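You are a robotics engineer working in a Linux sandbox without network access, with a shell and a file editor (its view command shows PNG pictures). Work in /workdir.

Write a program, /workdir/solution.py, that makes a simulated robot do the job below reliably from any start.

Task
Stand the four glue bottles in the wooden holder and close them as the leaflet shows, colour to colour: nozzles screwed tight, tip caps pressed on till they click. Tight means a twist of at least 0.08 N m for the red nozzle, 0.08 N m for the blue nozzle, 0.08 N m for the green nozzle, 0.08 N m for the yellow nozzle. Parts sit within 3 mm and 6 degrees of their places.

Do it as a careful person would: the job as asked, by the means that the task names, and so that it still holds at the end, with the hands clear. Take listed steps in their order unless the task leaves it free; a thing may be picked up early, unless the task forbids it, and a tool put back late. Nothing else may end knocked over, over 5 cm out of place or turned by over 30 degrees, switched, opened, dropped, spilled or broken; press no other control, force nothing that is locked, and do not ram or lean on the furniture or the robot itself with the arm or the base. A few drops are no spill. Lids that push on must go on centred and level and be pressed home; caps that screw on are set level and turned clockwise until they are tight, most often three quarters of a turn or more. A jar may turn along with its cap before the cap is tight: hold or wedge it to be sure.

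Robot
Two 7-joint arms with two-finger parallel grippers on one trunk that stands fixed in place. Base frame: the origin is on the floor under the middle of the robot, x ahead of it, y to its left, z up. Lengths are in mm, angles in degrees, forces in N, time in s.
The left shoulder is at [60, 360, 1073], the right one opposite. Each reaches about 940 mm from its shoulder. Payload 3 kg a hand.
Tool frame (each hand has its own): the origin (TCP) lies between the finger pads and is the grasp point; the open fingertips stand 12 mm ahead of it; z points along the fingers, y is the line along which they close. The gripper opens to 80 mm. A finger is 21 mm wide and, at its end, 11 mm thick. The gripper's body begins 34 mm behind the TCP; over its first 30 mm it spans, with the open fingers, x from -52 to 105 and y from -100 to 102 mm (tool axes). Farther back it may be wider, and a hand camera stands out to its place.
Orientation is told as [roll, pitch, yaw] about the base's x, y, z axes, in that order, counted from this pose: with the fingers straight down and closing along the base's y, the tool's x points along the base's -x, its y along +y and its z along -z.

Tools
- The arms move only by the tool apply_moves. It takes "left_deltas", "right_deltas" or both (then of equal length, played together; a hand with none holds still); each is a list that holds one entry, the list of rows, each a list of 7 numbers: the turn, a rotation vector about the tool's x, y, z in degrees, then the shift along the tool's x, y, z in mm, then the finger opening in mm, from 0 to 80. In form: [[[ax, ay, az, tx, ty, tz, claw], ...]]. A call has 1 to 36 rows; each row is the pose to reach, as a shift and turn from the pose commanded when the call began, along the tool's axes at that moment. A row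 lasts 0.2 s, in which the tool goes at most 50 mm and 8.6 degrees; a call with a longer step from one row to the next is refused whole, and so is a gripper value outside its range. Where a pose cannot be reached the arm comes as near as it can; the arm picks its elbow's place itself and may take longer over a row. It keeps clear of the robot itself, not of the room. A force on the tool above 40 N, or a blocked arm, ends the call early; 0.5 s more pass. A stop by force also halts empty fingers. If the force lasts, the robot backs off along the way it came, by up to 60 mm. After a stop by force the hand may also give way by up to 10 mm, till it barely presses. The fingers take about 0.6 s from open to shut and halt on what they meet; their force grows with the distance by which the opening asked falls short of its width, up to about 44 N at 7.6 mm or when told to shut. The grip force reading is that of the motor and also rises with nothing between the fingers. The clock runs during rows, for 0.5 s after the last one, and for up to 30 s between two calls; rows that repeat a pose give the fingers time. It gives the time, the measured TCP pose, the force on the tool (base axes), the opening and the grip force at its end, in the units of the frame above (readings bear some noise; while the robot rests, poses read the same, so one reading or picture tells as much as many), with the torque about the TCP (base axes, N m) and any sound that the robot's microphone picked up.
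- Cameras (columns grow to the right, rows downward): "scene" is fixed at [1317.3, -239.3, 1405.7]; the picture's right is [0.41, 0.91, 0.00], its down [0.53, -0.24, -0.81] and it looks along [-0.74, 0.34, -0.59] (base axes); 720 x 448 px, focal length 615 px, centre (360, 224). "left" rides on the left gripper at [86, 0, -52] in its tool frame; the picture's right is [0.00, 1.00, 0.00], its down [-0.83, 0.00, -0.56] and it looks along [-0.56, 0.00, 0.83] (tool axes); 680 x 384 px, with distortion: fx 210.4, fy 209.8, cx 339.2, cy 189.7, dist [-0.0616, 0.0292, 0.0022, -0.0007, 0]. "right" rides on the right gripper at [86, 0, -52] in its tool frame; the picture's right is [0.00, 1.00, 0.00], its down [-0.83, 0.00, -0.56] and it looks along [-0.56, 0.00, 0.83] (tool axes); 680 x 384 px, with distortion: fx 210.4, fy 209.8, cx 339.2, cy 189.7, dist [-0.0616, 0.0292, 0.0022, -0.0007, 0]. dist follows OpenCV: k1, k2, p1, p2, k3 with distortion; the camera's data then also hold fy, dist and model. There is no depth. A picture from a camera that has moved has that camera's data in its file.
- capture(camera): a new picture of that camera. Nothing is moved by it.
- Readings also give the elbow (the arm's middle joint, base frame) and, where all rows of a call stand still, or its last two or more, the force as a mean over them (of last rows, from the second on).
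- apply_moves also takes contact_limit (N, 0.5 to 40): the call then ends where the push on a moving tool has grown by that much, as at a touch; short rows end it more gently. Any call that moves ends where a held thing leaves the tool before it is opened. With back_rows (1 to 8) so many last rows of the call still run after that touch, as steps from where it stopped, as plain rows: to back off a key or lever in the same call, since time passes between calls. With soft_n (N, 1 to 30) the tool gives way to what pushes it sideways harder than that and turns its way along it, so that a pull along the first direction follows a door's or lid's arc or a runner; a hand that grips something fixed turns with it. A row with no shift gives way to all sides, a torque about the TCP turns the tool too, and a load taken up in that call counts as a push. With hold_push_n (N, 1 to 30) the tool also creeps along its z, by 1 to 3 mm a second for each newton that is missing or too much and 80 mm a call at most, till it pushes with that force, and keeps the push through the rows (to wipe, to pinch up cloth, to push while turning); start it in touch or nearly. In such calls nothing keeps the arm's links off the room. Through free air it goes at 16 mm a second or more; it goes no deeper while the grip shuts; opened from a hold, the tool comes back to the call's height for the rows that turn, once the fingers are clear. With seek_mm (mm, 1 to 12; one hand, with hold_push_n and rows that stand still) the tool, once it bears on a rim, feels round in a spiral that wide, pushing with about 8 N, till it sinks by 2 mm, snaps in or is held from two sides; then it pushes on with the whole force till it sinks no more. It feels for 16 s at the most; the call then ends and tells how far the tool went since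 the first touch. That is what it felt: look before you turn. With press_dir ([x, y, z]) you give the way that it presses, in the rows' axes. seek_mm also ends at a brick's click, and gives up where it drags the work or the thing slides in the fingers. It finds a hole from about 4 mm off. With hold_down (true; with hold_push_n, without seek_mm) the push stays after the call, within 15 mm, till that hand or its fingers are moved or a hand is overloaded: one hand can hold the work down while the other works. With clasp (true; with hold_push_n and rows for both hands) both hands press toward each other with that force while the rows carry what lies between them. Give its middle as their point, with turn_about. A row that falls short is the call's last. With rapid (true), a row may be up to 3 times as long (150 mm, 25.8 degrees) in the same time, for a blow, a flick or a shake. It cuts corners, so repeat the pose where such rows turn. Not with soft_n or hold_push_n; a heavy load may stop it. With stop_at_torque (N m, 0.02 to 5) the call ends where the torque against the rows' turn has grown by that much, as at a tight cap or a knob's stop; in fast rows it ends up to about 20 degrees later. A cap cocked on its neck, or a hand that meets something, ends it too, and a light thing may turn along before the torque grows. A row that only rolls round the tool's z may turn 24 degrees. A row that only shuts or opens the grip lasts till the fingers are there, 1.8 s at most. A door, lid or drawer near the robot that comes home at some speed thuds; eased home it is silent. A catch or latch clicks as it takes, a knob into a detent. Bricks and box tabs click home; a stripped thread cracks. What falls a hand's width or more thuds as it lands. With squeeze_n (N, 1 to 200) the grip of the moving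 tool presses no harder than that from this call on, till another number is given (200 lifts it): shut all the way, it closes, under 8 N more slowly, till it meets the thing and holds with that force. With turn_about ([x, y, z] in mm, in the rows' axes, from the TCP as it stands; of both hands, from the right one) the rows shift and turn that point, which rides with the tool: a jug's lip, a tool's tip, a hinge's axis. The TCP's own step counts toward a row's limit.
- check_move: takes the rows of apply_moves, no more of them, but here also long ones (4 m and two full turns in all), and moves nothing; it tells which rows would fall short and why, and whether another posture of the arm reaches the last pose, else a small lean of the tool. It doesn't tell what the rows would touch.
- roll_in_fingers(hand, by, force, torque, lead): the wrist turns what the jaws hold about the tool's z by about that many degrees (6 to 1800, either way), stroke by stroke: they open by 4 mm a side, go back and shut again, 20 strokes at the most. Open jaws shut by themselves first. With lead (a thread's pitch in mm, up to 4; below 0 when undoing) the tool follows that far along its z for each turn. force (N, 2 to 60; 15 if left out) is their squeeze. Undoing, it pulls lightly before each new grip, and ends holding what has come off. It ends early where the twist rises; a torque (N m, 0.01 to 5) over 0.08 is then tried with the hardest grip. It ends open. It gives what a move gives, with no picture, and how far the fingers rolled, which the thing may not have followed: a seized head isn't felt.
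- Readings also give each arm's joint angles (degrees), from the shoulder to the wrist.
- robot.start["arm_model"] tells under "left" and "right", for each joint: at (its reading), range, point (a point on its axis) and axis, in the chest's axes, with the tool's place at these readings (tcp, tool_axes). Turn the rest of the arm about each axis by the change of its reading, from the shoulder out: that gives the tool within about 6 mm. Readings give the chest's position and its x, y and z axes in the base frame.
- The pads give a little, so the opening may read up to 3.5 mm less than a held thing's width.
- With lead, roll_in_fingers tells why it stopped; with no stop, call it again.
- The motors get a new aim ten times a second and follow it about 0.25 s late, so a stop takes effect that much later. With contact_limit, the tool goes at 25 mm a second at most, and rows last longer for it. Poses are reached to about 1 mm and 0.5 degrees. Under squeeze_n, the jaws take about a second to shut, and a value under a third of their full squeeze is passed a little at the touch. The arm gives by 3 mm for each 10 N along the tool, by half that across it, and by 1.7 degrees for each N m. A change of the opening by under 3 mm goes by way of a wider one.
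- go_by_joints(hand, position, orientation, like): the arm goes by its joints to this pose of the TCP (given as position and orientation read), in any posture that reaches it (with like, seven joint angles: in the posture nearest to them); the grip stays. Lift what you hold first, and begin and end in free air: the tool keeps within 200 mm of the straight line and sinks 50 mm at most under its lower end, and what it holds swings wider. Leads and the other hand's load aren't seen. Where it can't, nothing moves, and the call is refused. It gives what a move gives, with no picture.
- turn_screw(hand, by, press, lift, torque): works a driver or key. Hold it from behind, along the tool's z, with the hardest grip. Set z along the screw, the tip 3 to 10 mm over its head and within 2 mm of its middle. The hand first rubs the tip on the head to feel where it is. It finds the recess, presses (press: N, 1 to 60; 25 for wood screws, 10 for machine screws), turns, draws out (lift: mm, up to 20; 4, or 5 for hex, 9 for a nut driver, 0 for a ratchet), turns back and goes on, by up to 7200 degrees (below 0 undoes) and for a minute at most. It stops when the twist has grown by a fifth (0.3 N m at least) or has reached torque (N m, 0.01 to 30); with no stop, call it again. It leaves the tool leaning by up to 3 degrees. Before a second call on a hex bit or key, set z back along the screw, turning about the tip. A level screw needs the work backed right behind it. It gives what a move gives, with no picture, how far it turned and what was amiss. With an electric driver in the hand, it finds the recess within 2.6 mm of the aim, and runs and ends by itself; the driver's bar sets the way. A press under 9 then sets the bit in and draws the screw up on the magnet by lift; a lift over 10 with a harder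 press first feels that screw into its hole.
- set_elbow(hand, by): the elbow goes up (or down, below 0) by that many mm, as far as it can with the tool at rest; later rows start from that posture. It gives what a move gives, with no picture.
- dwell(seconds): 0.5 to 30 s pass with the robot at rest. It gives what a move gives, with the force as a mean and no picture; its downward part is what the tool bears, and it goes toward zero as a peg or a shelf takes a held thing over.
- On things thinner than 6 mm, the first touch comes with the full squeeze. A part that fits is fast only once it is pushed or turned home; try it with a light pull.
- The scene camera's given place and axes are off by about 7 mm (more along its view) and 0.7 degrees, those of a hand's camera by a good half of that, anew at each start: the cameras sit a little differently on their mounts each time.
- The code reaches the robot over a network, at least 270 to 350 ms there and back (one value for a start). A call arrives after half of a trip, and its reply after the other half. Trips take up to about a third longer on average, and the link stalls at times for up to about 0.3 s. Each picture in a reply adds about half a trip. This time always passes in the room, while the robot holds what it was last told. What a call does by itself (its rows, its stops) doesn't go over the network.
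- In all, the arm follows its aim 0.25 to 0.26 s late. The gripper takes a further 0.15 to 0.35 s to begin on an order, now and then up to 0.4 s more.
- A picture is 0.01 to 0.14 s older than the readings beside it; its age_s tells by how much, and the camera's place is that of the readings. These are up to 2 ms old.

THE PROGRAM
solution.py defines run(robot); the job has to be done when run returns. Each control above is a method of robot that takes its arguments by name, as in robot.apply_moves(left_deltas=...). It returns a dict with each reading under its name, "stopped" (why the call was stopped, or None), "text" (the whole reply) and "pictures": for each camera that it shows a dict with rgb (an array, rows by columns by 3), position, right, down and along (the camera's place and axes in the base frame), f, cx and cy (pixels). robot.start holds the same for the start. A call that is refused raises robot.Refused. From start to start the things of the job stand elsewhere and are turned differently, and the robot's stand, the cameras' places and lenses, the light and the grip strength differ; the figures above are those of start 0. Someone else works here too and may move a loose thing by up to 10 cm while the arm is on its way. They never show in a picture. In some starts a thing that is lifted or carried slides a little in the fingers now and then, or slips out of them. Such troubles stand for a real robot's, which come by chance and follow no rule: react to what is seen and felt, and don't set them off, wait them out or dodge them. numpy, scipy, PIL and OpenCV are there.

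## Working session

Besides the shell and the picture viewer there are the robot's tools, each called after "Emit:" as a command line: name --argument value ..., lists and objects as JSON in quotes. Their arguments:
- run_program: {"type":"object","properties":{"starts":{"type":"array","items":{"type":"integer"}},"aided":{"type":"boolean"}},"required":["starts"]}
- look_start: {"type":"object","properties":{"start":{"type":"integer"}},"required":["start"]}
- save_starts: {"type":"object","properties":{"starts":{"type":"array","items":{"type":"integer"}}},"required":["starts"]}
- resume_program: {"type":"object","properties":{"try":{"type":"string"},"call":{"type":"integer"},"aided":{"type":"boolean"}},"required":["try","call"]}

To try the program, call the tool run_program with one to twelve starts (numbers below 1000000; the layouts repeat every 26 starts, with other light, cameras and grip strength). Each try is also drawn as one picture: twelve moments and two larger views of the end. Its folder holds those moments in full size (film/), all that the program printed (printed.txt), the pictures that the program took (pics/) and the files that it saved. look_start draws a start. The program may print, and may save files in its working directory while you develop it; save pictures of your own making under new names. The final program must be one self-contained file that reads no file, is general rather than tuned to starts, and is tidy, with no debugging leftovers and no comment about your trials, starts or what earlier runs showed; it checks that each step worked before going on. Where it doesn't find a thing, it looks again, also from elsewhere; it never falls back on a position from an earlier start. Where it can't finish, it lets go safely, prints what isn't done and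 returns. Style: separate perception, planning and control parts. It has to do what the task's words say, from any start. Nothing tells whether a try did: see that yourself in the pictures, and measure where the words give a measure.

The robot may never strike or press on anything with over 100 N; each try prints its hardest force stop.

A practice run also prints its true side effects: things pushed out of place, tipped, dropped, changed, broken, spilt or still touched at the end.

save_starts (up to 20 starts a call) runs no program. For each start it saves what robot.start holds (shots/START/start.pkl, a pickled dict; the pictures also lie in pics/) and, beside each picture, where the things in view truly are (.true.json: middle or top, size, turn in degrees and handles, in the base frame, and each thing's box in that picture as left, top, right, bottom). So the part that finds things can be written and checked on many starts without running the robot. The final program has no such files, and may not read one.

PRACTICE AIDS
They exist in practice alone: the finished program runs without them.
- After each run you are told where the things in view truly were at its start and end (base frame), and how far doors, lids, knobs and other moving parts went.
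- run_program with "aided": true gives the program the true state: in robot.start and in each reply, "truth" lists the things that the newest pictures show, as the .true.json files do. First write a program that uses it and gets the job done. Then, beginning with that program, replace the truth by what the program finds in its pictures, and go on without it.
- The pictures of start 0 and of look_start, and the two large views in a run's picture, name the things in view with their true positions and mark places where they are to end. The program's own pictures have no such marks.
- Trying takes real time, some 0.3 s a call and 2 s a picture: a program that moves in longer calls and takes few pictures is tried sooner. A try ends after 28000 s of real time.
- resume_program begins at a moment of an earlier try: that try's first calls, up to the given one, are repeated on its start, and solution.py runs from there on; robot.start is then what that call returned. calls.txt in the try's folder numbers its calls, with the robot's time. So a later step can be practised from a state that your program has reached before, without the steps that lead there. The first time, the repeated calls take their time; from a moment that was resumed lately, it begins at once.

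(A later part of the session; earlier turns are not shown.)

```bash
cd /workdir && ls -la . src dev runs | head -120 && wc -l src/*.py && cat dev/build.sh
```

```text
.:
total 124
drwxr-xr-x  8 agent agent  4096 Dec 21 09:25 .
drwxr-xr-x 22 root  root   4096 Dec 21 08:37 ..
drwxr-xr-x  2 agent agent  4096 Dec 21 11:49 dev
drwxr-xr-x  2 agent agent  4096 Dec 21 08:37 pics
drwxr-xr-x 42 agent agent  4096 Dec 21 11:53 runs
drwxr-xr-x 28 agent agent  4096 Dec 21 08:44 shots
-rw-r--r--  1 agent agent 89824 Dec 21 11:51 solution.py
drwxr-xr-x  2 agent agent  4096 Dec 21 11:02 src
drwxr-xr-x  3 agent agent  4096 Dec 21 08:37 start0

dev:
total 164
drwxr-xr-x 2 agent agent 4096 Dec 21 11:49 .
drwxr-xr-x 8 agent agent 4096 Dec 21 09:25 ..
-rw-r--r-- 1 agent agent 1899 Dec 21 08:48 ba.py
-rwxr-xr-x 1 agent agent  129 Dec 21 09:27 build.sh
-rw-r--r-- 1 agent agent 1858 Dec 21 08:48 cam.py
-rw-r--r-- 1 agent agent 1213 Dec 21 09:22 col.py
-rw-r--r-- 1 agent agent 2753 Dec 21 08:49 hfit.py
-rw-r--r-- 1 agent agent 2320 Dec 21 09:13 lib0.py
-rw-r--r-- 1 agent agent 3079 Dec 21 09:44 load.py
-rw-r--r-- 1 agent agent  686 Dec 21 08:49 m1.py
-rw-r--r-- 1 agent agent  292 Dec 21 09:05 m2.py
-rw-r--r-- 1 agent agent  419 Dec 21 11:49 mem.py
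-rw-r--r-- 1 agent agent  622 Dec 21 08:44 mont.py
-rw-r--r-- 1 agent agent  855 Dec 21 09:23 mount.py
-rw-r--r-- 1 agent agent  601 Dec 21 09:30 p1.py
-rw-r--r-- 1 agent agent 1080 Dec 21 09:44 p10.py
-rw-r--r-- 1 agent agent  885 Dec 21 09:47 p11.py
-rw-r--r-- 1 agent agent 1085 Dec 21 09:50 p12.py
-rw-r--r-- 1 agent agent 2084 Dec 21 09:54 p13.py
-rw-r--r-- 1 agent agent 1162 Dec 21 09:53 p14.py
-rw-r--r-- 1 agent agent 1310 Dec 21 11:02 p15.py
-rw-r--r-- 1 agent agent  851 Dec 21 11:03 p16.py
-rw-r--r-- 1 agent agent  551 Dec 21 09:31 p2.py
-rw-r--r-- 1 agent agent 1060 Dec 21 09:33 p3.py
-rw-r--r-- 1 agent agent  639 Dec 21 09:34 p4.py
-rw-r--r-- 1 agent agent 2017 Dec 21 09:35 p5.py
-rw-r--r-- 1 agent agent 3338 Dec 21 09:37 p6.py
-rw-r--r-- 1 agent agent  906 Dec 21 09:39 p7.py
-rw-r--r-- 1 agent agent  466 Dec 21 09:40 p8.py
-rw-r--r-- 1 agent agent 1263 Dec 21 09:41 p9.py
-rw-r--r-- 1 agent agent 1737 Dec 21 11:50 replay.py
-rw-r--r-- 1 agent agent  787 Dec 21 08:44 stat.py
-rw-r--r-- 1 agent agent  787 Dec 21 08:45 stat2.py
-rw-r--r-- 1 agent agent  308 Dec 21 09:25 t1.py
-rw-r--r-- 1 agent agent  861 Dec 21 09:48 x_hand.py
-rw-r--r-- 1 agent agent 4393 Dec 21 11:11 x_log.py
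-rw-r--r-- 1 agent agent  699 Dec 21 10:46 x_model.py
-rw-r--r-- 1 agent agent 2816 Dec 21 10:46 x_probe.py
-rw-r--r-- 1 agent agent 1840 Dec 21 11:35 x_probe2.py
-rw-r--r-- 1 agent agent  976 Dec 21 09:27 x_survey.py

runs:
total 168
drwxr-xr-x 42 agent agent 4096 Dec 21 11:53 .
drwxr-xr-x  8 agent agent 4096 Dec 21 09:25 ..
drwxr-xr-x  3 agent agent 4096 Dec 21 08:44 003_start3
drwxr-xr-x  4 agent agent 4096 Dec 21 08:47 004_start0
drwxr-xr-x  4 agent agent 4096 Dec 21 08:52 005_start0
drwxr-xr-x  4 agent agent 4096 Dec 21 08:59 006_start0
drwxr-xr-x  4 agent agent 4096 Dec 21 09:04 007_start0
drwxr-xr-x  4 agent agent 4096 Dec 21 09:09 008_start0
drwxr-xr-x  4 agent agent 4096 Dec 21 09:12 009_start0
drwxr-xr-x  4 agent agent 4096 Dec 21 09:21 010_start0
drwxr-xr-x  4 agent agent 4096 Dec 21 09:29 011_start0
drwxr-xr-x  4 agent agent 4096 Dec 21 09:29 011_start4
drwxr-xr-x  4 agent agent 4096 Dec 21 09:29 011_start6
drwxr-xr-x  4 agent agent 4096 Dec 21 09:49 012_start0
drwxr-xr-x  4 agent agent 4096 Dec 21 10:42 013_start5
drwxr-xr-x  4 agent agent 4096 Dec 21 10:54 014_start5
drwxr-xr-x  4 agent agent 4096 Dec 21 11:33 015_start1
drwxr-xr-x  4 agent agent 4096 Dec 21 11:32 015_start13
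drwxr-xr-x  4 agent agent 4096 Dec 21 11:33 015_start5
drwxr-xr-x  4 agent agent 4096 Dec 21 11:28 015_start8
drwxr-xr-x  4 agent agent 4096 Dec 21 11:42 016_start14
drwxr-xr-x  4 agent agent 4096 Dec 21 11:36 016_start15
drwxr-xr-x  4 agent agent 4096 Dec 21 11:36 016_start16
drwxr-xr-x  4 agent agent 4096 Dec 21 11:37 016_start17
drwxr-xr-x  4 agent agent 4096 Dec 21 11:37 016_start18
drwxr-xr-x  4 agent agent 4096 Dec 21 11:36 016_start19
drwxr-xr-x  4 agent agent 4096 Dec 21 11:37 016_start20
drwxr-xr-x  4 agent agent 4096 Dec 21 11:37 016_start21
drwxr-xr-x  4 agent agent 4096 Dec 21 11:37 016_start22
drwxr-xr-x  4 agent agent 4096 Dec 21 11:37 016_start23
drwxr-xr-x  4 agent agent 4096 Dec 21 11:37 016_start24
drwxr-xr-x  4 agent agent 4096 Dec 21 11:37 016_start5
drwxr-xr-x  4 agent agent 4096 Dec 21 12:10 017_start14
drwxr-xr-x  4 agent agent 4096 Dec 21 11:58 017_start15
drwxr-xr-x  4 agent agent 4096 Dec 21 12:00 017_start16
drwxr-xr-x  4 agent agent 4096 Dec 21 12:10 017_start17
drwxr-xr-x  4 agent agent 4096 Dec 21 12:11 017_start18
drwxr-xr-x  4 agent agent 4096 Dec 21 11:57 017_start19
drwxr-xr-x  4 agent agent 4096 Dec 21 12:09 017_start20
drwxr-xr-x  4 agent agent 4096 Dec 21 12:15 017_start21
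drwxr-xr-x  4 agent agent 4096 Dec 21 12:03 017_start24
drwxr-xr-x  4 agent agent 4096 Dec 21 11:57 017_start5

src:
total 112
drwxr-xr-x 2 agent agent  4096 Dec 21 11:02 .
drwxr-xr-x 8 agent agent  4096 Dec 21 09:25 ..
-rw-r--r-- 1 agent agent  6070 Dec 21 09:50 a_base.py
-rw-r--r-- 1 agent agent  6538 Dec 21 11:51 b_view.py
-rw-r--r-- 1 agent agent  5447 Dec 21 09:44 c_edges.py
-rw-r--r-- 1 agent agent  6428 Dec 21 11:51 d_holder.py
-rw-r--r-- 1 agent agent  6375 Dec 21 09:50 e_shapes.py
-rw-r--r-- 1 agent agent  3224 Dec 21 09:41 f_search.py
-rw-r--r-- 1 agent agent 10055 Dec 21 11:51 g_room.py
-rw-r--r-- 1 agent agent  5142 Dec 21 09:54 h_kin.py
-rw-r--r-- 1 agent agent 11539 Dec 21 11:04 i_plan.py
-rw-r--r-- 1 agent agent  6001 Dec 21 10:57 k_arm.py
-rw-r--r-- 1 agent agent 14377 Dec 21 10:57 m_skills.py
-rw-r--r-- 1 agent agent  2395 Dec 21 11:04 z_job.py
  172 src/a_base.py
  129 src/b_view.py
  117 src/c_edges.py
  127 src/d_holder.py
  123 src/e_shapes.py
   58 src/f_search.py
  181 src/g_room.py
  104 src/h_kin.py
  213 src/i_plan.py
  128 src/k_arm.py
  323 src/m_skills.py
   59 src/z_job.py
 1734 total
#!/bin/bash
cd /workdir; cat src/*.py "$@" > solution.py; python3 -c "import ast;ast.parse(open('/workdir/solution.py').read())"
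```

```bash
cd /workdir && cat src/a_base.py src/h_kin.py
```

```text
"""Stands four glue bottles in their holder, screws on the nozzles and presses on the tip caps.

The file has five parts: sizes and geometry, perception, planning, control, and the job that joins them.
Lengths are in mm, angles in degrees, forces in N.
"""
import itertools
from dataclasses import dataclass
from functools import cached_property, lru_cache

import cv2
import numpy as np
from scipy.sparse.csgraph import connected_components
from scipy.spatial import ConvexHull
from scipy.spatial.distance import cdist
from scipy.spatial.transform import Rotation

# ======================================================================================================================
# Sizes and geometry
# ======================================================================================================================

HANDS = ("left", "right")
COLOURS = ("red", "blue", "green", "yellow")

# The holder's frame lies on the table under its middle: x along the pockets, the colour marks on the -y rail.
HOLDER_SIZE = np.array([254.4, 85.0, 38.0])
HOLDER_PLATE = np.array([302.0, 85.0, 8.0])
POCKET_SIZE = np.array([32.4, 59.4])
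POCKET_X = 64.0 * (np.arange(4) - 1.5)
MARK_Y = (-41.2, -31.2)

UP = np.array([0.0, 0.0, 1.0])
TOOL_DOWN = np.diag([-1.0, 1.0, -1.0])


def turn(axis, degrees):
    return Rotation.from_euler(axis, degrees, degrees=True).as_matrix()


def wrap(angle, period=360.0):
    return (angle + period / 2) % period - period / 2


def heading(vector):
    return float(np.degrees(np.arctan2(vector[1], vector[0])))


def unit(vectors):
    return vectors / np.maximum(np.linalg.norm(vectors, axis=-1, keepdims=True), 1e-9)


def circle(radius, count):
    angles = np.linspace(0, 2 * np.pi, count, endpoint=False)
    return radius * np.c_[np.cos(angles), np.sin(angles), np.zeros(count)]


def ramp(values, zero, one):
    return np.clip((values - zero) / (one - zero), 0.0, 1.0)


@dataclass(frozen=True, eq=False)
class Frame:
    """A place and a set of axes."""
    p: np.ndarray
    R: np.ndarray

    @staticmethod
    def upright(x, y, z, yaw=0.0):
        return Frame(np.array([x, y, z], float), turn("z", yaw))

    @staticmethod
    def step(change):
        """The frame of a shift (three numbers) and a rotation vector (three more)."""
        return Frame(np.array(change[:3], float), cv2.Rodrigues(np.radians(np.array(change[3:6], float)))[0])

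    def __matmul__(self, other):
        return Frame(self.p + self.R @ other.p, self.R @ other.R)

    def __call__(self, points):
        return np.asarray(points, float) @ self.R.T + self.p

    @property
    def inverse(self):
        return Frame(-self.R.T @ self.p, self.R.T)

    @property
    def change(self):
        return np.r_[self.p, Rotation.from_matrix(self.R).as_rotvec(degrees=True)]

    @property
    def yaw(self):
        return heading(self.R[:, 0])

    @property
    def lean(self):
        """The angle between the frame's z and the vertical."""
        return float(np.degrees(np.arccos(np.clip(self.R[2, 2], -1.0, 1.0))))

    def shifted(self, by):
        return Frame(self.p + by, self.R)


@dataclass(frozen=True, eq=False)
class HandPose:
    """A tool pose with a level closing line: yaw about the vertical, then tilt about the closing line."""
    p: np.ndarray
    yaw: float
    tilt: float = 0.0

    @cached_property
    def frame(self):
        return Frame(np.asarray(self.p, float), turn("z", self.yaw) @ TOOL_DOWN @ turn("y", self.tilt))

    @staticmethod
    def nearest(frame):
        yaw = heading(frame.R[:, 1]) - 90.0
        rest = (turn("z", yaw) @ TOOL_DOWN).T @ frame.R
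        return HandPose(frame.p, yaw, float(np.degrees(np.arctan2(rest[0, 2], rest[2, 2]))))

    def shifted(self, by):
        return HandPose(self.p + by, self.yaw, self.tilt)

    def at_height(self, z):
        return self.shifted((z - self.p[2]) * UP)

    def towards(self, other, share):
        return HandPose(self.p + share * (other.p - self.p), self.yaw + share * (other.yaw - self.yaw),
                        self.tilt + share * (other.tilt - self.tilt))


@dataclass(frozen=True, eq=False)
class Solid:
    """A convex body: its corners, and the outward normals and offsets of its faces."""
    corners: np.ndarray
    normals: np.ndarray
    offsets: np.ndarray

    @staticmethod
    def around(corners):
        planes = np.unique(ConvexHull(corners).equations.round(3), axis=0)
        return Solid(np.array(corners, float), planes[:, :3], planes[:, 3])

    @staticmethod
    def box(low, high):
        return Solid.around(list(itertools.product(*zip(low, high))))

    def at(self, frame):
        normals = self.normals @ frame.R.T
        return Solid(frame(self.corners), normals, self.offsets - normals @ frame.p)

    def down_to(self, level):
        """The solid together with all that lies under it."""
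        return Solid.around(np.vstack([self.corners, self.corners * (1, 1, 0) + level * UP]))

    def distance(self, points):
        """How far the points are outside at the least; negative inside."""
        return (points @ self.normals.T + self.offsets).max(-1)

    def hides(self, points, eye, margin):
        """Whether the solid, grown by the margin, holds each point or stands between it and the eye."""
        outside = points @ self.normals.T + self.offsets - margin
        rate = (eye - points) @ self.normals.T
        crossing = -outside / np.where(np.abs(rate) < 1e-9, 1e-9, rate)
        return (np.where(rate <= -1e-9, crossing, 0.0).max(1, initial=0.0)
                < np.where(rate > -1e-9, crossing, 1.0).min(1, initial=1.0))


def finger_solids(opening):
    """Convex pieces of the two fingers in the tool's frame."""
    sections = [(12.0, 9.0, 0.0, 11.0), (-6.0, 9.5, 0.0, 15.0), (-20.0, 10.5, 6.0, 23.0), (-36.0, 10.5, 0.0, 26.5)]
    rings = [np.array([(x, opening / 2 + y, z) for x in (-half, half) for y in (inner, outer)])
             for z, half, inner, outer in sections]
    return [Solid.around(np.vstack(pair) * (1, side, 1)) for pair in zip(rings, rings[1:]) for side in (-1, 1)]

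# ======================================================================================================================
# Planning: what an arm can reach
# ======================================================================================================================

WRIST_RADIUS = 54.0


class Chain:
    """An arm's kinematics, from the model that the robot gives."""

    def __init__(self, model, chest):
        self.zero = np.array(model["at"], float)
        self.limits = np.array(model["range"], float)
        self.points = chest(model["point"])
        self.axes = unit(np.array(model["axis"], float) @ chest.R.T)
        self.tool = chest @ Frame(np.array(model["tcp"], float),
                                  Rotation.from_matrix(np.array(model["tool_axes"], float).T).as_matrix())
        self.shoulder = self.points[0]
        self.sense = float(np.sign(self.shoulder[1] - chest.p[1]))

    def forward(self, joints):
        """The tool's frame, and a point on each joint's axis with the axis."""
        p, R, axes, points = np.zeros(3), np.eye(3), [], []
        for axis, point, angle in zip(self.axes, self.points, np.radians(joints - self.zero)):
            axes.append(R @ axis)
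            points.append(p + R @ point)
            R = R @ cv2.Rodrigues(axis * angle)[0]
            p = points[-1] - R @ point
        return Frame(p, R) @ self.tool, np.array(points), np.array(axes)

    def azimuth(self, point):
        return heading(point - self.shoulder)

    def wound(self, pose, wrist=None):
        """The same pose, its yaw counted as the last joint would wind to it (or has wound, at that angle)."""
        middle = self.azimuth(pose.p) + self.sense * (self.limits[6].mean() if wrist is None else wrist)
        return HandPose(pose.p, middle + wrap(pose.yaw - middle), pose.tilt)

    def solve(self, pose):
        """The joints of the elbow-up posture at this pose, or None where it is out of reach."""
        wrist = pose.frame((0.0, 0.0, -207.0))
        reach = np.hypot(np.linalg.norm((wrist - self.shoulder)[:2]) - 88, wrist[2] - self.shoulder[2])
        if reach > 725:
            return None
        azimuth = self.azimuth(wrist)
        joints = np.array([-self.sense * azimuth, 25.0, 0.0, 105.0, 0.0, 50.0,
                           self.sense * (self.wound(pose).yaw - azimuth)])
        scale, goal = np.array([1, 1, 1, 5, 5, 5.0]), pose.frame
        for _ in range(25):
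            tool, points, axes = self.forward(joints)
            error = np.r_[goal.p - tool.p, np.degrees(cv2.Rodrigues(goal.R @ tool.R.T)[0].ravel())] * scale
            if np.linalg.norm(error) < 0.5:
                return joints
            jacobian = np.vstack([np.radians(np.cross(axes, tool.p - points)).T, axes.T])
            jacobian = np.delete(jacobian * scale[:, None], 2, axis=1)
            step = np.linalg.solve(jacobian.T @ jacobian + 0.05 * np.eye(6), jacobian.T @ error)
            joints = joints + np.insert(step * min(1.0, 25 / np.abs(step).max()), 2, 0.0)
        return None

    def spare(self, joints):
        """Degrees to spare before a joint's limit, a stretched elbow or a straight wrist; negative if there are none."""
        if joints is None:
            return -90.0
        return float(min((joints - self.limits[:, 0]).min() - 8, (self.limits[:, 1] - joints).min() - 8,
                         joints[3] - 34, joints[5] - 2))

    def ease(self, pose):
        return self.spare(self.solve(pose))

    def wrist_balls(self, joints):
        """The middles of balls, WRIST_RADIUS in size, that hold the wrist's housing and the forearm."""
        tool, points, _ = self.forward(joints)
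        bulge = unit(np.cross(points[5] - tool.p, tool.R[:, 2]))
        forearm = np.linspace(points[5], points[3], 6)[1:4]
        return np.vstack([points[5] + np.outer((-15, 30, 75), bulge), forearm, forearm[0] + 60 * bulge])

    def nearest_easy(self, pose):
        """The pose, drawn towards the shoulder as far as it takes to be within easy reach."""
        inward = unit((self.shoulder - pose.p) * (1, 1, 0))
        for distance in range(0, 240, 20):
            if self.ease(pose.shifted(distance * inward)) > 12:
                return pose.shifted(distance * inward)
        return None

    @property
    def rest(self):
        """High in front of the own shoulder, out of the other arm's way."""
        return HandPose(self.shoulder + (330.0, 0.0, 190.0), 0.0)


# Wrist angle, tilt, height over the table, and offset of the hand from the spot, along its view and along the holder.
SURVEY = ((80, 15, 230, 0, -70), (35, -12, 175, -50, 40), (-10, 20, 270, -30, 0), (-85, 0, 200, -20, 80),
          (-130, 25, 175, 30, 0), (-170, 5, 220, -20, -70))


def survey_poses(chain, holder):
    """Hand poses from which the holder and the table round it are seen from all sides."""
    for wrist, tilt, height, ahead, along in SURVEY:
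        yaw = chain.azimuth(holder.frame.p) + chain.sense * wrist
        pose = chain.nearest_easy(HandPose(holder.frame((along, 0.0, height)) + turn("z", yaw)[:, 0] * ahead, yaw, tilt))
        if pose:
            yield pose
```

```bash
cd /workdir && cat src/i_plan.py
```

```text
# ======================================================================================================================
# Planning: room for the hand, grasps and routes
# ======================================================================================================================

GRIP_HEIGHT = {BOTTLE: 86.0, NOZZLE: 16.5, CAP: 16.0}
GRIP_GAP = 15.0
AWKWARD = 4.0
# Boxes in the tool's frame: the palm, the block behind it, the camera, and the bulges at the fingers' roots.
HAND_BOXES = (((-32, -101, -140), (32, 102, -34)), ((-54, -26, -98), (-32, 26, -44)), ((32, -20, -100), (104, 20, -47)),
              ((-14, -70, -34), (14, -30, -23)), ((-18, -84, -34), (18, -70, -28)), ((-14, 30, -34), (14, 66, -30)))
HEADROOM = 45.0


@lru_cache(maxsize=None)
def hand_points(opening):
    """Points all over the hand's surface, in the tool's frame."""
    points = [circle(48.0, 30) + z * UP for z in range(-280, -90, 10)]
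    for low, high in HAND_BOXES:
        axes = [np.linspace(a, b, (b - a) // 8 + 2) for a, b in zip(low, high)]
        grid = np.stack(np.meshgrid(*axes), -1).reshape(-1, 3)
        points.append(grid[((grid == low) | (grid == high)).any(1)])
    for solid in finger_solids(opening):
        points += [np.linspace(a, b, 5) for a, b in itertools.combinations(solid.corners, 2)]
    return np.unique(np.vstack(points).round(), axis=0)


class Room:
    """What the hand has to stay clear of. Each solid reaches down to the table, so the way up is always free."""

    def __init__(self, solids, table):
        self.table = table
        self.solids = [solid.down_to(table) for solid in solids]
        self.bounds = [(solid.corners.min(0), solid.corners.max(0)) for solid in self.solids]

    def clearance(self, points, radius=0.0):
        """The gap, up to 20 mm, between the nearest solid and balls round the points."""
        gap, low, high = 20.0 + radius, points.min(0), points.max(0)
        for solid, (start, end) in zip(self.solids, self.bounds):
            if (start - gap < high).all() and (end + gap > low).all():
                gap = solid.distance(points[((points > start - gap) & (points < end + gap)).all(1)]).min(initial=gap)
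        return float(gap - radius)


@dataclass
class Grasp:
    pose: HandPose
    width: float
    cost: float

    @property
    def opening(self):
        return float(min(round(self.width + GRIP_GAP), 80))


def grasps(part, table, step):
    """The ways, step degrees apart, to take the part from above with a level closing line square to its axis."""
    frame, size = part.frame, part.shape.size
    if part.shape is BOTTLE:
        lines = [(heading(frame.R[:, k]), size[k], 3.5 * (k == 0)) for k in (1, 0) if abs(frame.R[2, k]) < 0.3]
    elif abs(frame.R[2, 2]) > 0.97:
        lines = [(yaw, size[0], 0.0) for yaw in np.arange(0.0, 180.0, 2 * step)]
    else:
        lines = [(heading(frame.R[:, 2]) + 90, size[0], 0.0)]
    point = frame((0.0, 0.0, GRIP_HEIGHT[part.shape]))
    for (line, width, cost), side, tilt in itertools.product(lines, (-90, 90), np.arange(-30.0, 53.0, step)):
        lowest = table + 2.5 + 12 * np.cos(np.radians(tilt)) + 9 * abs(np.sin(np.radians(tilt)))
        yield Grasp(HandPose(point, line + side, tilt).at_height(max(point[2], lowest)), width, cost + 0.04 * abs(tilt))


def holding(held, seat, yaw):
    """The hand's pose at this yaw that stands the held part (its frame in the tool's) upright on the seat."""
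    pose = HandPose(np.zeros(3), yaw, float(np.degrees(np.arctan2(held.R[0, 2], -held.R[2, 2]))))
    return pose.shifted(seat.p - pose.frame(held.p))


def placing_yaws(shape, held, seat):
    if shape is not BOTTLE:
        return np.arange(0.0, 360.0, 30.0) + seat.yaw
    return seat.yaw - (holding(held, seat, 0.0).frame @ held).yaw + np.array([0.0, 180.0])


class Planner:
    """Chooses how one part is taken and set down."""

    def __init__(self, scene, part, solids=None):
        self.scene, self.part = scene, part
        base = scene.base(part) if part.shape is CAP and solids is None else None
        self.room = Room((solids or scene.solids(part, base)) + scene.boards, scene.table)
        self.heaps = Room(scene.heaps, scene.table)
        self.base = Room(base.solids if base else [], scene.table)

    def pose_cost(self, chain, pose, opening, held=None):
        """How tight and how strained the pose is; infinite if the hand does not fit or the arm does not reach."""
        hand = hand_points(opening)
        points = pose.frame(hand)
        gap = self.room.clearance(points)
        if min(gap, self.base.clearance(points), points[:, 2].min() - self.scene.table) < 1.5:
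            return np.inf
        if held and min(solid.distance(held.inverse(hand[hand[:, 2] > -60])).min() for solid in self.part.shape.solids) < 2:
            return np.inf
        joints = chain.solve(pose)
        if chain.spare(joints) < 0:
            return np.inf
        balls = chain.wrist_balls(joints)
        gap = min(gap, self.room.clearance(balls, WRIST_RADIUS), balls[:, 2].min() - WRIST_RADIUS - self.scene.table)
        return np.inf if gap < 1.5 else (3 * ramp(gap, 15.0, 0.0) ** 2 + 3 * ramp(chain.spare(joints), 30.0, 0.0) ** 2
                                         + 2 * ramp(self.heaps.clearance(points), 8.0, -8.0))

    def placing(self, chain, held, opening, seats, yaw):
        """The cheapest way (cost, seat, yaw) to stand the held part on one of the seats, coming from this yaw."""
        best = (np.inf, None, None)
        for number, seat in enumerate(seats):
            options = [chain.wound(holding(held, seat, other)) for other in placing_yaws(self.part.shape, held, seat)]
            for pose in sorted(options, key=lambda pose: abs(pose.yaw - yaw)):
                cost = 0.1 * number + 0.002 * abs(pose.yaw - yaw) + 0.02 * abs(pose.tilt)
                if cost < best[0] and abs(pose.tilt) < 75:
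                    cost += self.pose_cost(chain, pose, opening, held)
                    best = min(best, (cost, seat, pose.yaw), key=lambda option: option[0])
        return best

    def carrying(self, arms, seats):
        """The cheapest way (cost, arm, grasp) to get the part onto one of the seats. The first arm is preferred."""
        best, placings = (np.inf, None, None), {}
        for step in (7.5, 2.5):
            for grasp in sorted(grasps(self.part, self.scene.table, step), key=lambda grasp: grasp.cost):
                held = grasp.pose.frame.inverse @ self.part.frame
                for number, arm in enumerate(arms):
                    pose = arm.chain.wound(grasp.pose)
                    way = (arm, *(held.R if self.part.shape is BOTTLE else held.R[:, 2]).round(1).ravel())
                    cost = grasp.cost + 0.4 * number + 0.001 * abs(pose.yaw - arm.pose.yaw)
                    if cost + placings.get(way, 0.0) < best[0]:
                        cost += self.pose_cost(arm.chain, pose, grasp.opening, held)
                        if seats is not None and cost < best[0] and way not in placings:
                            placings[way] = self.placing(arm.chain, held, grasp.opening, seats, pose.yaw)[0]
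                        best = min(best, (cost + placings.get(way, 0.0), arm, grasp), key=lambda option: option[0])
            if best[0] < AWKWARD + 2 * (seats is not None):
                break
        return best

    def from_above(self, arms, point, opening):
        """The arm and the upright pose that suit work at this point best, or None."""
        options = [(0.4 * number + 0.004 * abs(wrist + 45), arm,
                    HandPose(point, arm.chain.azimuth(point) + arm.chain.sense * wrist))
                   for number, arm in enumerate(arms) for wrist in range(-150, 61, 35)]
        costs = [cost + self.pose_cost(arm.chain, pose, opening) for cost, arm, pose in options]
        return options[int(np.argmin(costs))][1:] if min(costs) < np.inf else None

    def free_seats(self):
        """Places on the bare table among those where parts have stood: roomy ones near the robot first."""
        holder, corners = self.scene.holder, self.scene.standing_room
        spots = np.array([(a + b) / 2 for a, b in itertools.combinations_with_replacement(corners + [holder.frame.p], 2)])
        spots = np.array([spot for spot in spots
                          if min(room.clearance((spot + 3 * UP)[None], 32.0) for room in (self.room, self.heaps)) > 10])
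        seats = []
        for spot in sorted(spots, key=lambda spot: np.linalg.norm(spot[:2] - (450.0, 0.0)) - 4 * min(
                solid.distance(spot + 3 * UP).clip(0, 80) for solid in holder.solids + self.scene.boards)):
            if len(seats) < 5 and all(np.linalg.norm(seat.p - spot) > 40 for seat in seats):
                seats.append(Frame.upright(*spot[:2], self.scene.table, holder.frame.yaw + 90))
        return seats


def later_cost(scene, arms, part):
    """How hard it will be to grasp a loose part when its turn comes and the holder is full."""
    solids = scene.holder.solids
    for other in scene.parts.values():
        stage = SHAPES.index(other.shape) - SHAPES.index(part.shape)
        if other is not part:
            solids += [solid.at(scene.home(other)) for solid in other.shape.solids] if stage <= 0 else other.solids
    return Planner(scene, part, solids).carrying(arms, None)[0]


def route(scene, chain, start, goal, load=()):
    """Poses high over all that stands on the table, from above the start to above the goal.

    The arm can go by its joints from each to the next. load holds the corners of what the hand carries.
    """
    points = np.vstack([hand_points(80.0)[::5], (0.0, 0.0, 15.0), *load])
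    goal, boards = chain.wound(goal), Room(scene.boards, scene.table)
    poses = [start.towards(goal, share) for share in np.linspace(0, 1, 7)]
    top = max(solid.corners[:, 2].max() for solid in scene.solids())
    height = top + HEADROOM + max(-(points @ pose.frame.R.T)[:, 2].min() for pose in poses)
    poses = [pose.at_height(max(pose.p[2], height)) for pose in poses]
    anchor = chain.shoulder + 450.0 * unit((scene.holder.frame.p - chain.shoulder) * (1, 1, 0))

    def clear(frame):
        return frame(points)[:, 2].min() > top + HEADROOM / 2 and boards.clearance(frame(points)) > 12

    def drawn_in(pose):
        options = (pose.shifted(share * (anchor - pose.p) * (1, 1, 0)) for share in np.linspace(0, 1, 8))
        return next((option for option in options if chain.ease(option) > 3 and clear(option.frame)), pose)

    def legs(first, last):
        ends = chain.solve(poses[first]), chain.solve(poses[last])
        if last - first == 1 or all(end is not None for end in ends) and all(
                clear(chain.forward(joints)[0]) for joints in np.linspace(*ends, 9)[1:-1]):
            return [poses[last]]
        middle = (first + last) // 2
        poses[middle] = drawn_in(poses[middle])
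        return legs(first, middle) + legs(middle, last)

    return [poses[0], *legs(0, len(poses) - 1)]


def viewing_poses(scene, chain, point):
    """Hand poses, clear of everything, from which a place on the table is seen from different sides."""
    boards = Room(scene.boards, scene.table)
    for wrist, height in ((0, 210), (-170, 190), (-85, 230), (80, 200), (-40, 280), (-130, 280)):
        yaw = chain.azimuth(point) + chain.sense * wrist
        pose = chain.nearest_easy(HandPose(point * (1, 1, 0) + (scene.table + height) * UP, yaw, 10.0))
        if pose and boards.clearance(pose.frame(hand_points(80.0))) > 15:
            yield pose
```

```bash
cd /workdir && cat src/k_arm.py src/z_job.py
```

```text
# ======================================================================================================================
# Control: moving one arm
# ======================================================================================================================

MOST_ROWS = 36


class Trouble(Exception):
    """A step did not work."""


class Arm:
    """One arm. It keeps track of the commanded pose, from which the robot counts each call's rows."""

    def __init__(self, robot, hand):
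        self.robot, self.hand, self.reply = robot, hand, robot.start
        chest = Frame(np.array(robot.start["chest position"], float), np.array(robot.start["chest axes"], float).T)
        self.chain = Chain(robot.start["arm_model"][hand], chest)
        self.mount = Mount(robot.start["pictures"][hand], self.tool)
        self.first_view = View(robot.start["pictures"][hand], self.mount, self.tool, self.opening)
        self.commanded = self.tool
        self.claw = float(np.clip(round(self.opening), 0, 80))
        self.sounds = ""

    def read(self, name):
        return np.array(self.reply[f"{self.hand}_{name}"], float)

    @property
    def tool(self):
        return Frame(self.read("position"), turn("xyz", self.read("orientation")) @ TOOL_DOWN)

    @property
    def opening(self):
        return float(self.read("opening"))

    @property
    def pose(self):
        return self.chain.wound(HandPose.nearest(self.commanded), self.read("joint angles")[6])

    def note(self, reply):
        self.reply = reply
        self.sounds += f"{reply.get('heard') or ''} "

    def play(self, frames, **options):
        """Runs through these tool frames, one a row. Gives the reason if the robot stopped early."""
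        for first in range(0, len(frames), MOST_ROWS):
            batch = frames[first:first + MOST_ROWS]
            changes = [(self.commanded.inverse @ frame).change for frame in batch]
            rows = [[*map(float, change[3:]), *map(float, change[:3]), float(self.claw)] for change in changes]
            self.note(self.robot.apply_moves(**{f"{self.hand}_deltas": [rows]}, **options))
            if self.reply["stopped"]:
                self.commanded = self.tool
                return self.reply["stopped"]
            self.commanded = batch[-1]
        return None

    def glide(self, *goals, step=40.0, **options):
        """Moves along straight legs through the poses, slowing down at the end of the last."""
        frames, here = [], self.pose
        for number, goal in enumerate(goals, 1):
            goal = self.chain.wound(goal)
            rows = max(np.linalg.norm(goal.p - here.p) / step,
                       np.hypot(goal.yaw - here.yaw, goal.tilt - here.tilt) / 8.0, 1e-3)
            shares = np.arange(1, np.ceil(rows) + 1) / np.ceil(rows)
            if number == len(goals) and step > 10 and rows > 0.2:
                shares = np.r_[shares[:-1], 1 - np.array([0.4, 0.1, 0.0]) / np.ceil(rows)]
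            frames += [here.towards(goal, share).frame for share in shares]
            here = goal
        return self.play(frames, **options)

    def go(self, *goals, **options):
        """A move through free air, which has to arrive."""
        self.glide(*goals, **options)
        self.check_arrival(goals[-1])

    def check_arrival(self, goal):
        miss = (self.tool.inverse @ goal.frame).change
        if self.reply["stopped"] or np.linalg.norm(miss[:3]) > 8 or np.linalg.norm(miss[3:]) > 3:
            self.commanded = self.tool
            raise Trouble(f"the {self.hand} hand did not arrive ({self.reply['stopped'] or 'out of reach'})")

    def swing(self, goal):
        """A long move by the joints, which ends with the elbow up; in straight legs where the robot refuses that."""
        goal, joints = self.chain.wound(goal), self.chain.solve(goal)
        orientation = Rotation.from_matrix(goal.frame.R @ TOOL_DOWN).as_euler("xyz", degrees=True)
        try:
            like = self.read("joint angles") if joints is None else joints
            self.note(self.robot.go_by_joints(hand=self.hand, position=goal.p.tolist(),
                                              orientation=orientation.tolist(), like=like.tolist()))
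        except self.robot.Refused:
            start = self.pose
            for share in np.linspace(0, 1, int(abs(goal.yaw - start.yaw) / 120) + 2)[1:]:
                self.go(start.towards(goal, share))
        self.commanded = goal.frame
        self.check_arrival(goal)

    def settle(self, pose, tolerance):
        """Goes to the pose, and comes down to it afresh while the hand reads too far to one side."""
        self.go(pose, step=8.0)
        for _ in range(4):
            if np.linalg.norm((self.tool.p - pose.p)[:2]) < tolerance:
                break
            self.go(pose.shifted(2.5 * UP), pose, step=1.3)

    def lower(self, z, step, force):
        """Goes straight down to this height or to a touch. Tells whether it was stopped."""
        return bool(self.glide(self.pose.at_height(z), step=step, contact_limit=force))

    def rise(self, by, step=15.0):
        self.go(self.pose.shifted(by * UP), step=step)

    def jaws(self, opening, **options):
        """Opens or shuts the fingers and waits until they are still."""
        self.claw = opening
        self.play([self.commanded], **options)
        if opening and abs(self.opening - opening) > 3:
            self.play([self.commanded] * 3)

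    def roll(self, degrees, **options):
        """Turns what is between the fingers, stroke by stroke; gives how far they rolled and why they stopped."""
        self.note(self.robot.roll_in_fingers(hand=self.hand, by=degrees, **options))
        self.commanded, self.claw = self.tool, float(np.clip(round(self.opening), 0, 80))
        return abs(float(self.reply.get("fingers rolled", 0.0))), self.reply["stopped"] or ""

    def look(self):
        return View(self.robot.capture(camera=self.hand)["pictures"][self.hand], self.mount, self.tool, self.opening)


# ======================================================================================================================
# The job
# ======================================================================================================================

ROUNDS = 5


def attempt(worker, step, part):
    try:
        step(part)
    except Trouble as trouble:
        print(f"Setback: {trouble}.")
        worker.recover()


def free_walled_in(worker, walled_in):
    """Moves aside those of the parts that can be had more easily now than later, and strikes them off."""
    for part, cost in list(walled_in.items()):
        if part.frame is None or part.placed:
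            del walled_in[part]
        elif Planner(worker.scene, part).carrying(worker.arms, None)[0] < cost - 1.0:
            del walled_in[part]
            attempt(worker, worker.move_aside, part)


def work_through(worker):
    """The leaflet's steps in their order: all bottles, then all nozzles, then all tip caps."""
    scene = worker.scene
    costs = {part: later_cost(scene, worker.arms, part) for part in scene.parts.values()
             if part.frame and part.shape is not BOTTLE}
    walled_in = {part: cost for part, cost in costs.items() if cost > AWKWARD}

    def distance_from_walled_in(part):
        return min((np.linalg.norm(part.frame.p - other.frame.p) for other in walled_in if part.frame and other.frame), default=0)

    for shape, _ in itertools.product(SHAPES, range(ROUNDS)):
        for part in sorted((scene.parts[shape, colour] for colour in scene.holder.order), key=distance_from_walled_in):
            base = scene.base(part)
            if not part.done and (base is None or base.done):
                walled_in.pop(part, None)
                free_walled_in(worker, walled_in)
                attempt(worker, worker.assemble, part)


def run(robot):
    worker = Worker(robot)
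    try:
        worker.survey()
        work_through(worker)
    except (Trouble, robot.Refused) as trouble:
        print(f"Stopped: {trouble}.")
    try:
        worker.park(worker.arms[0])
    except (Trouble, robot.Refused) as trouble:
        print(f"Could not draw back: {trouble}.")
    left = [str(part) for part in worker.scene.parts.values() if not part.done] if worker.scene else ["everything"]
    print(f"Not done: {', '.join(left)}." if left else "All four bottles stand closed in the holder.")
```

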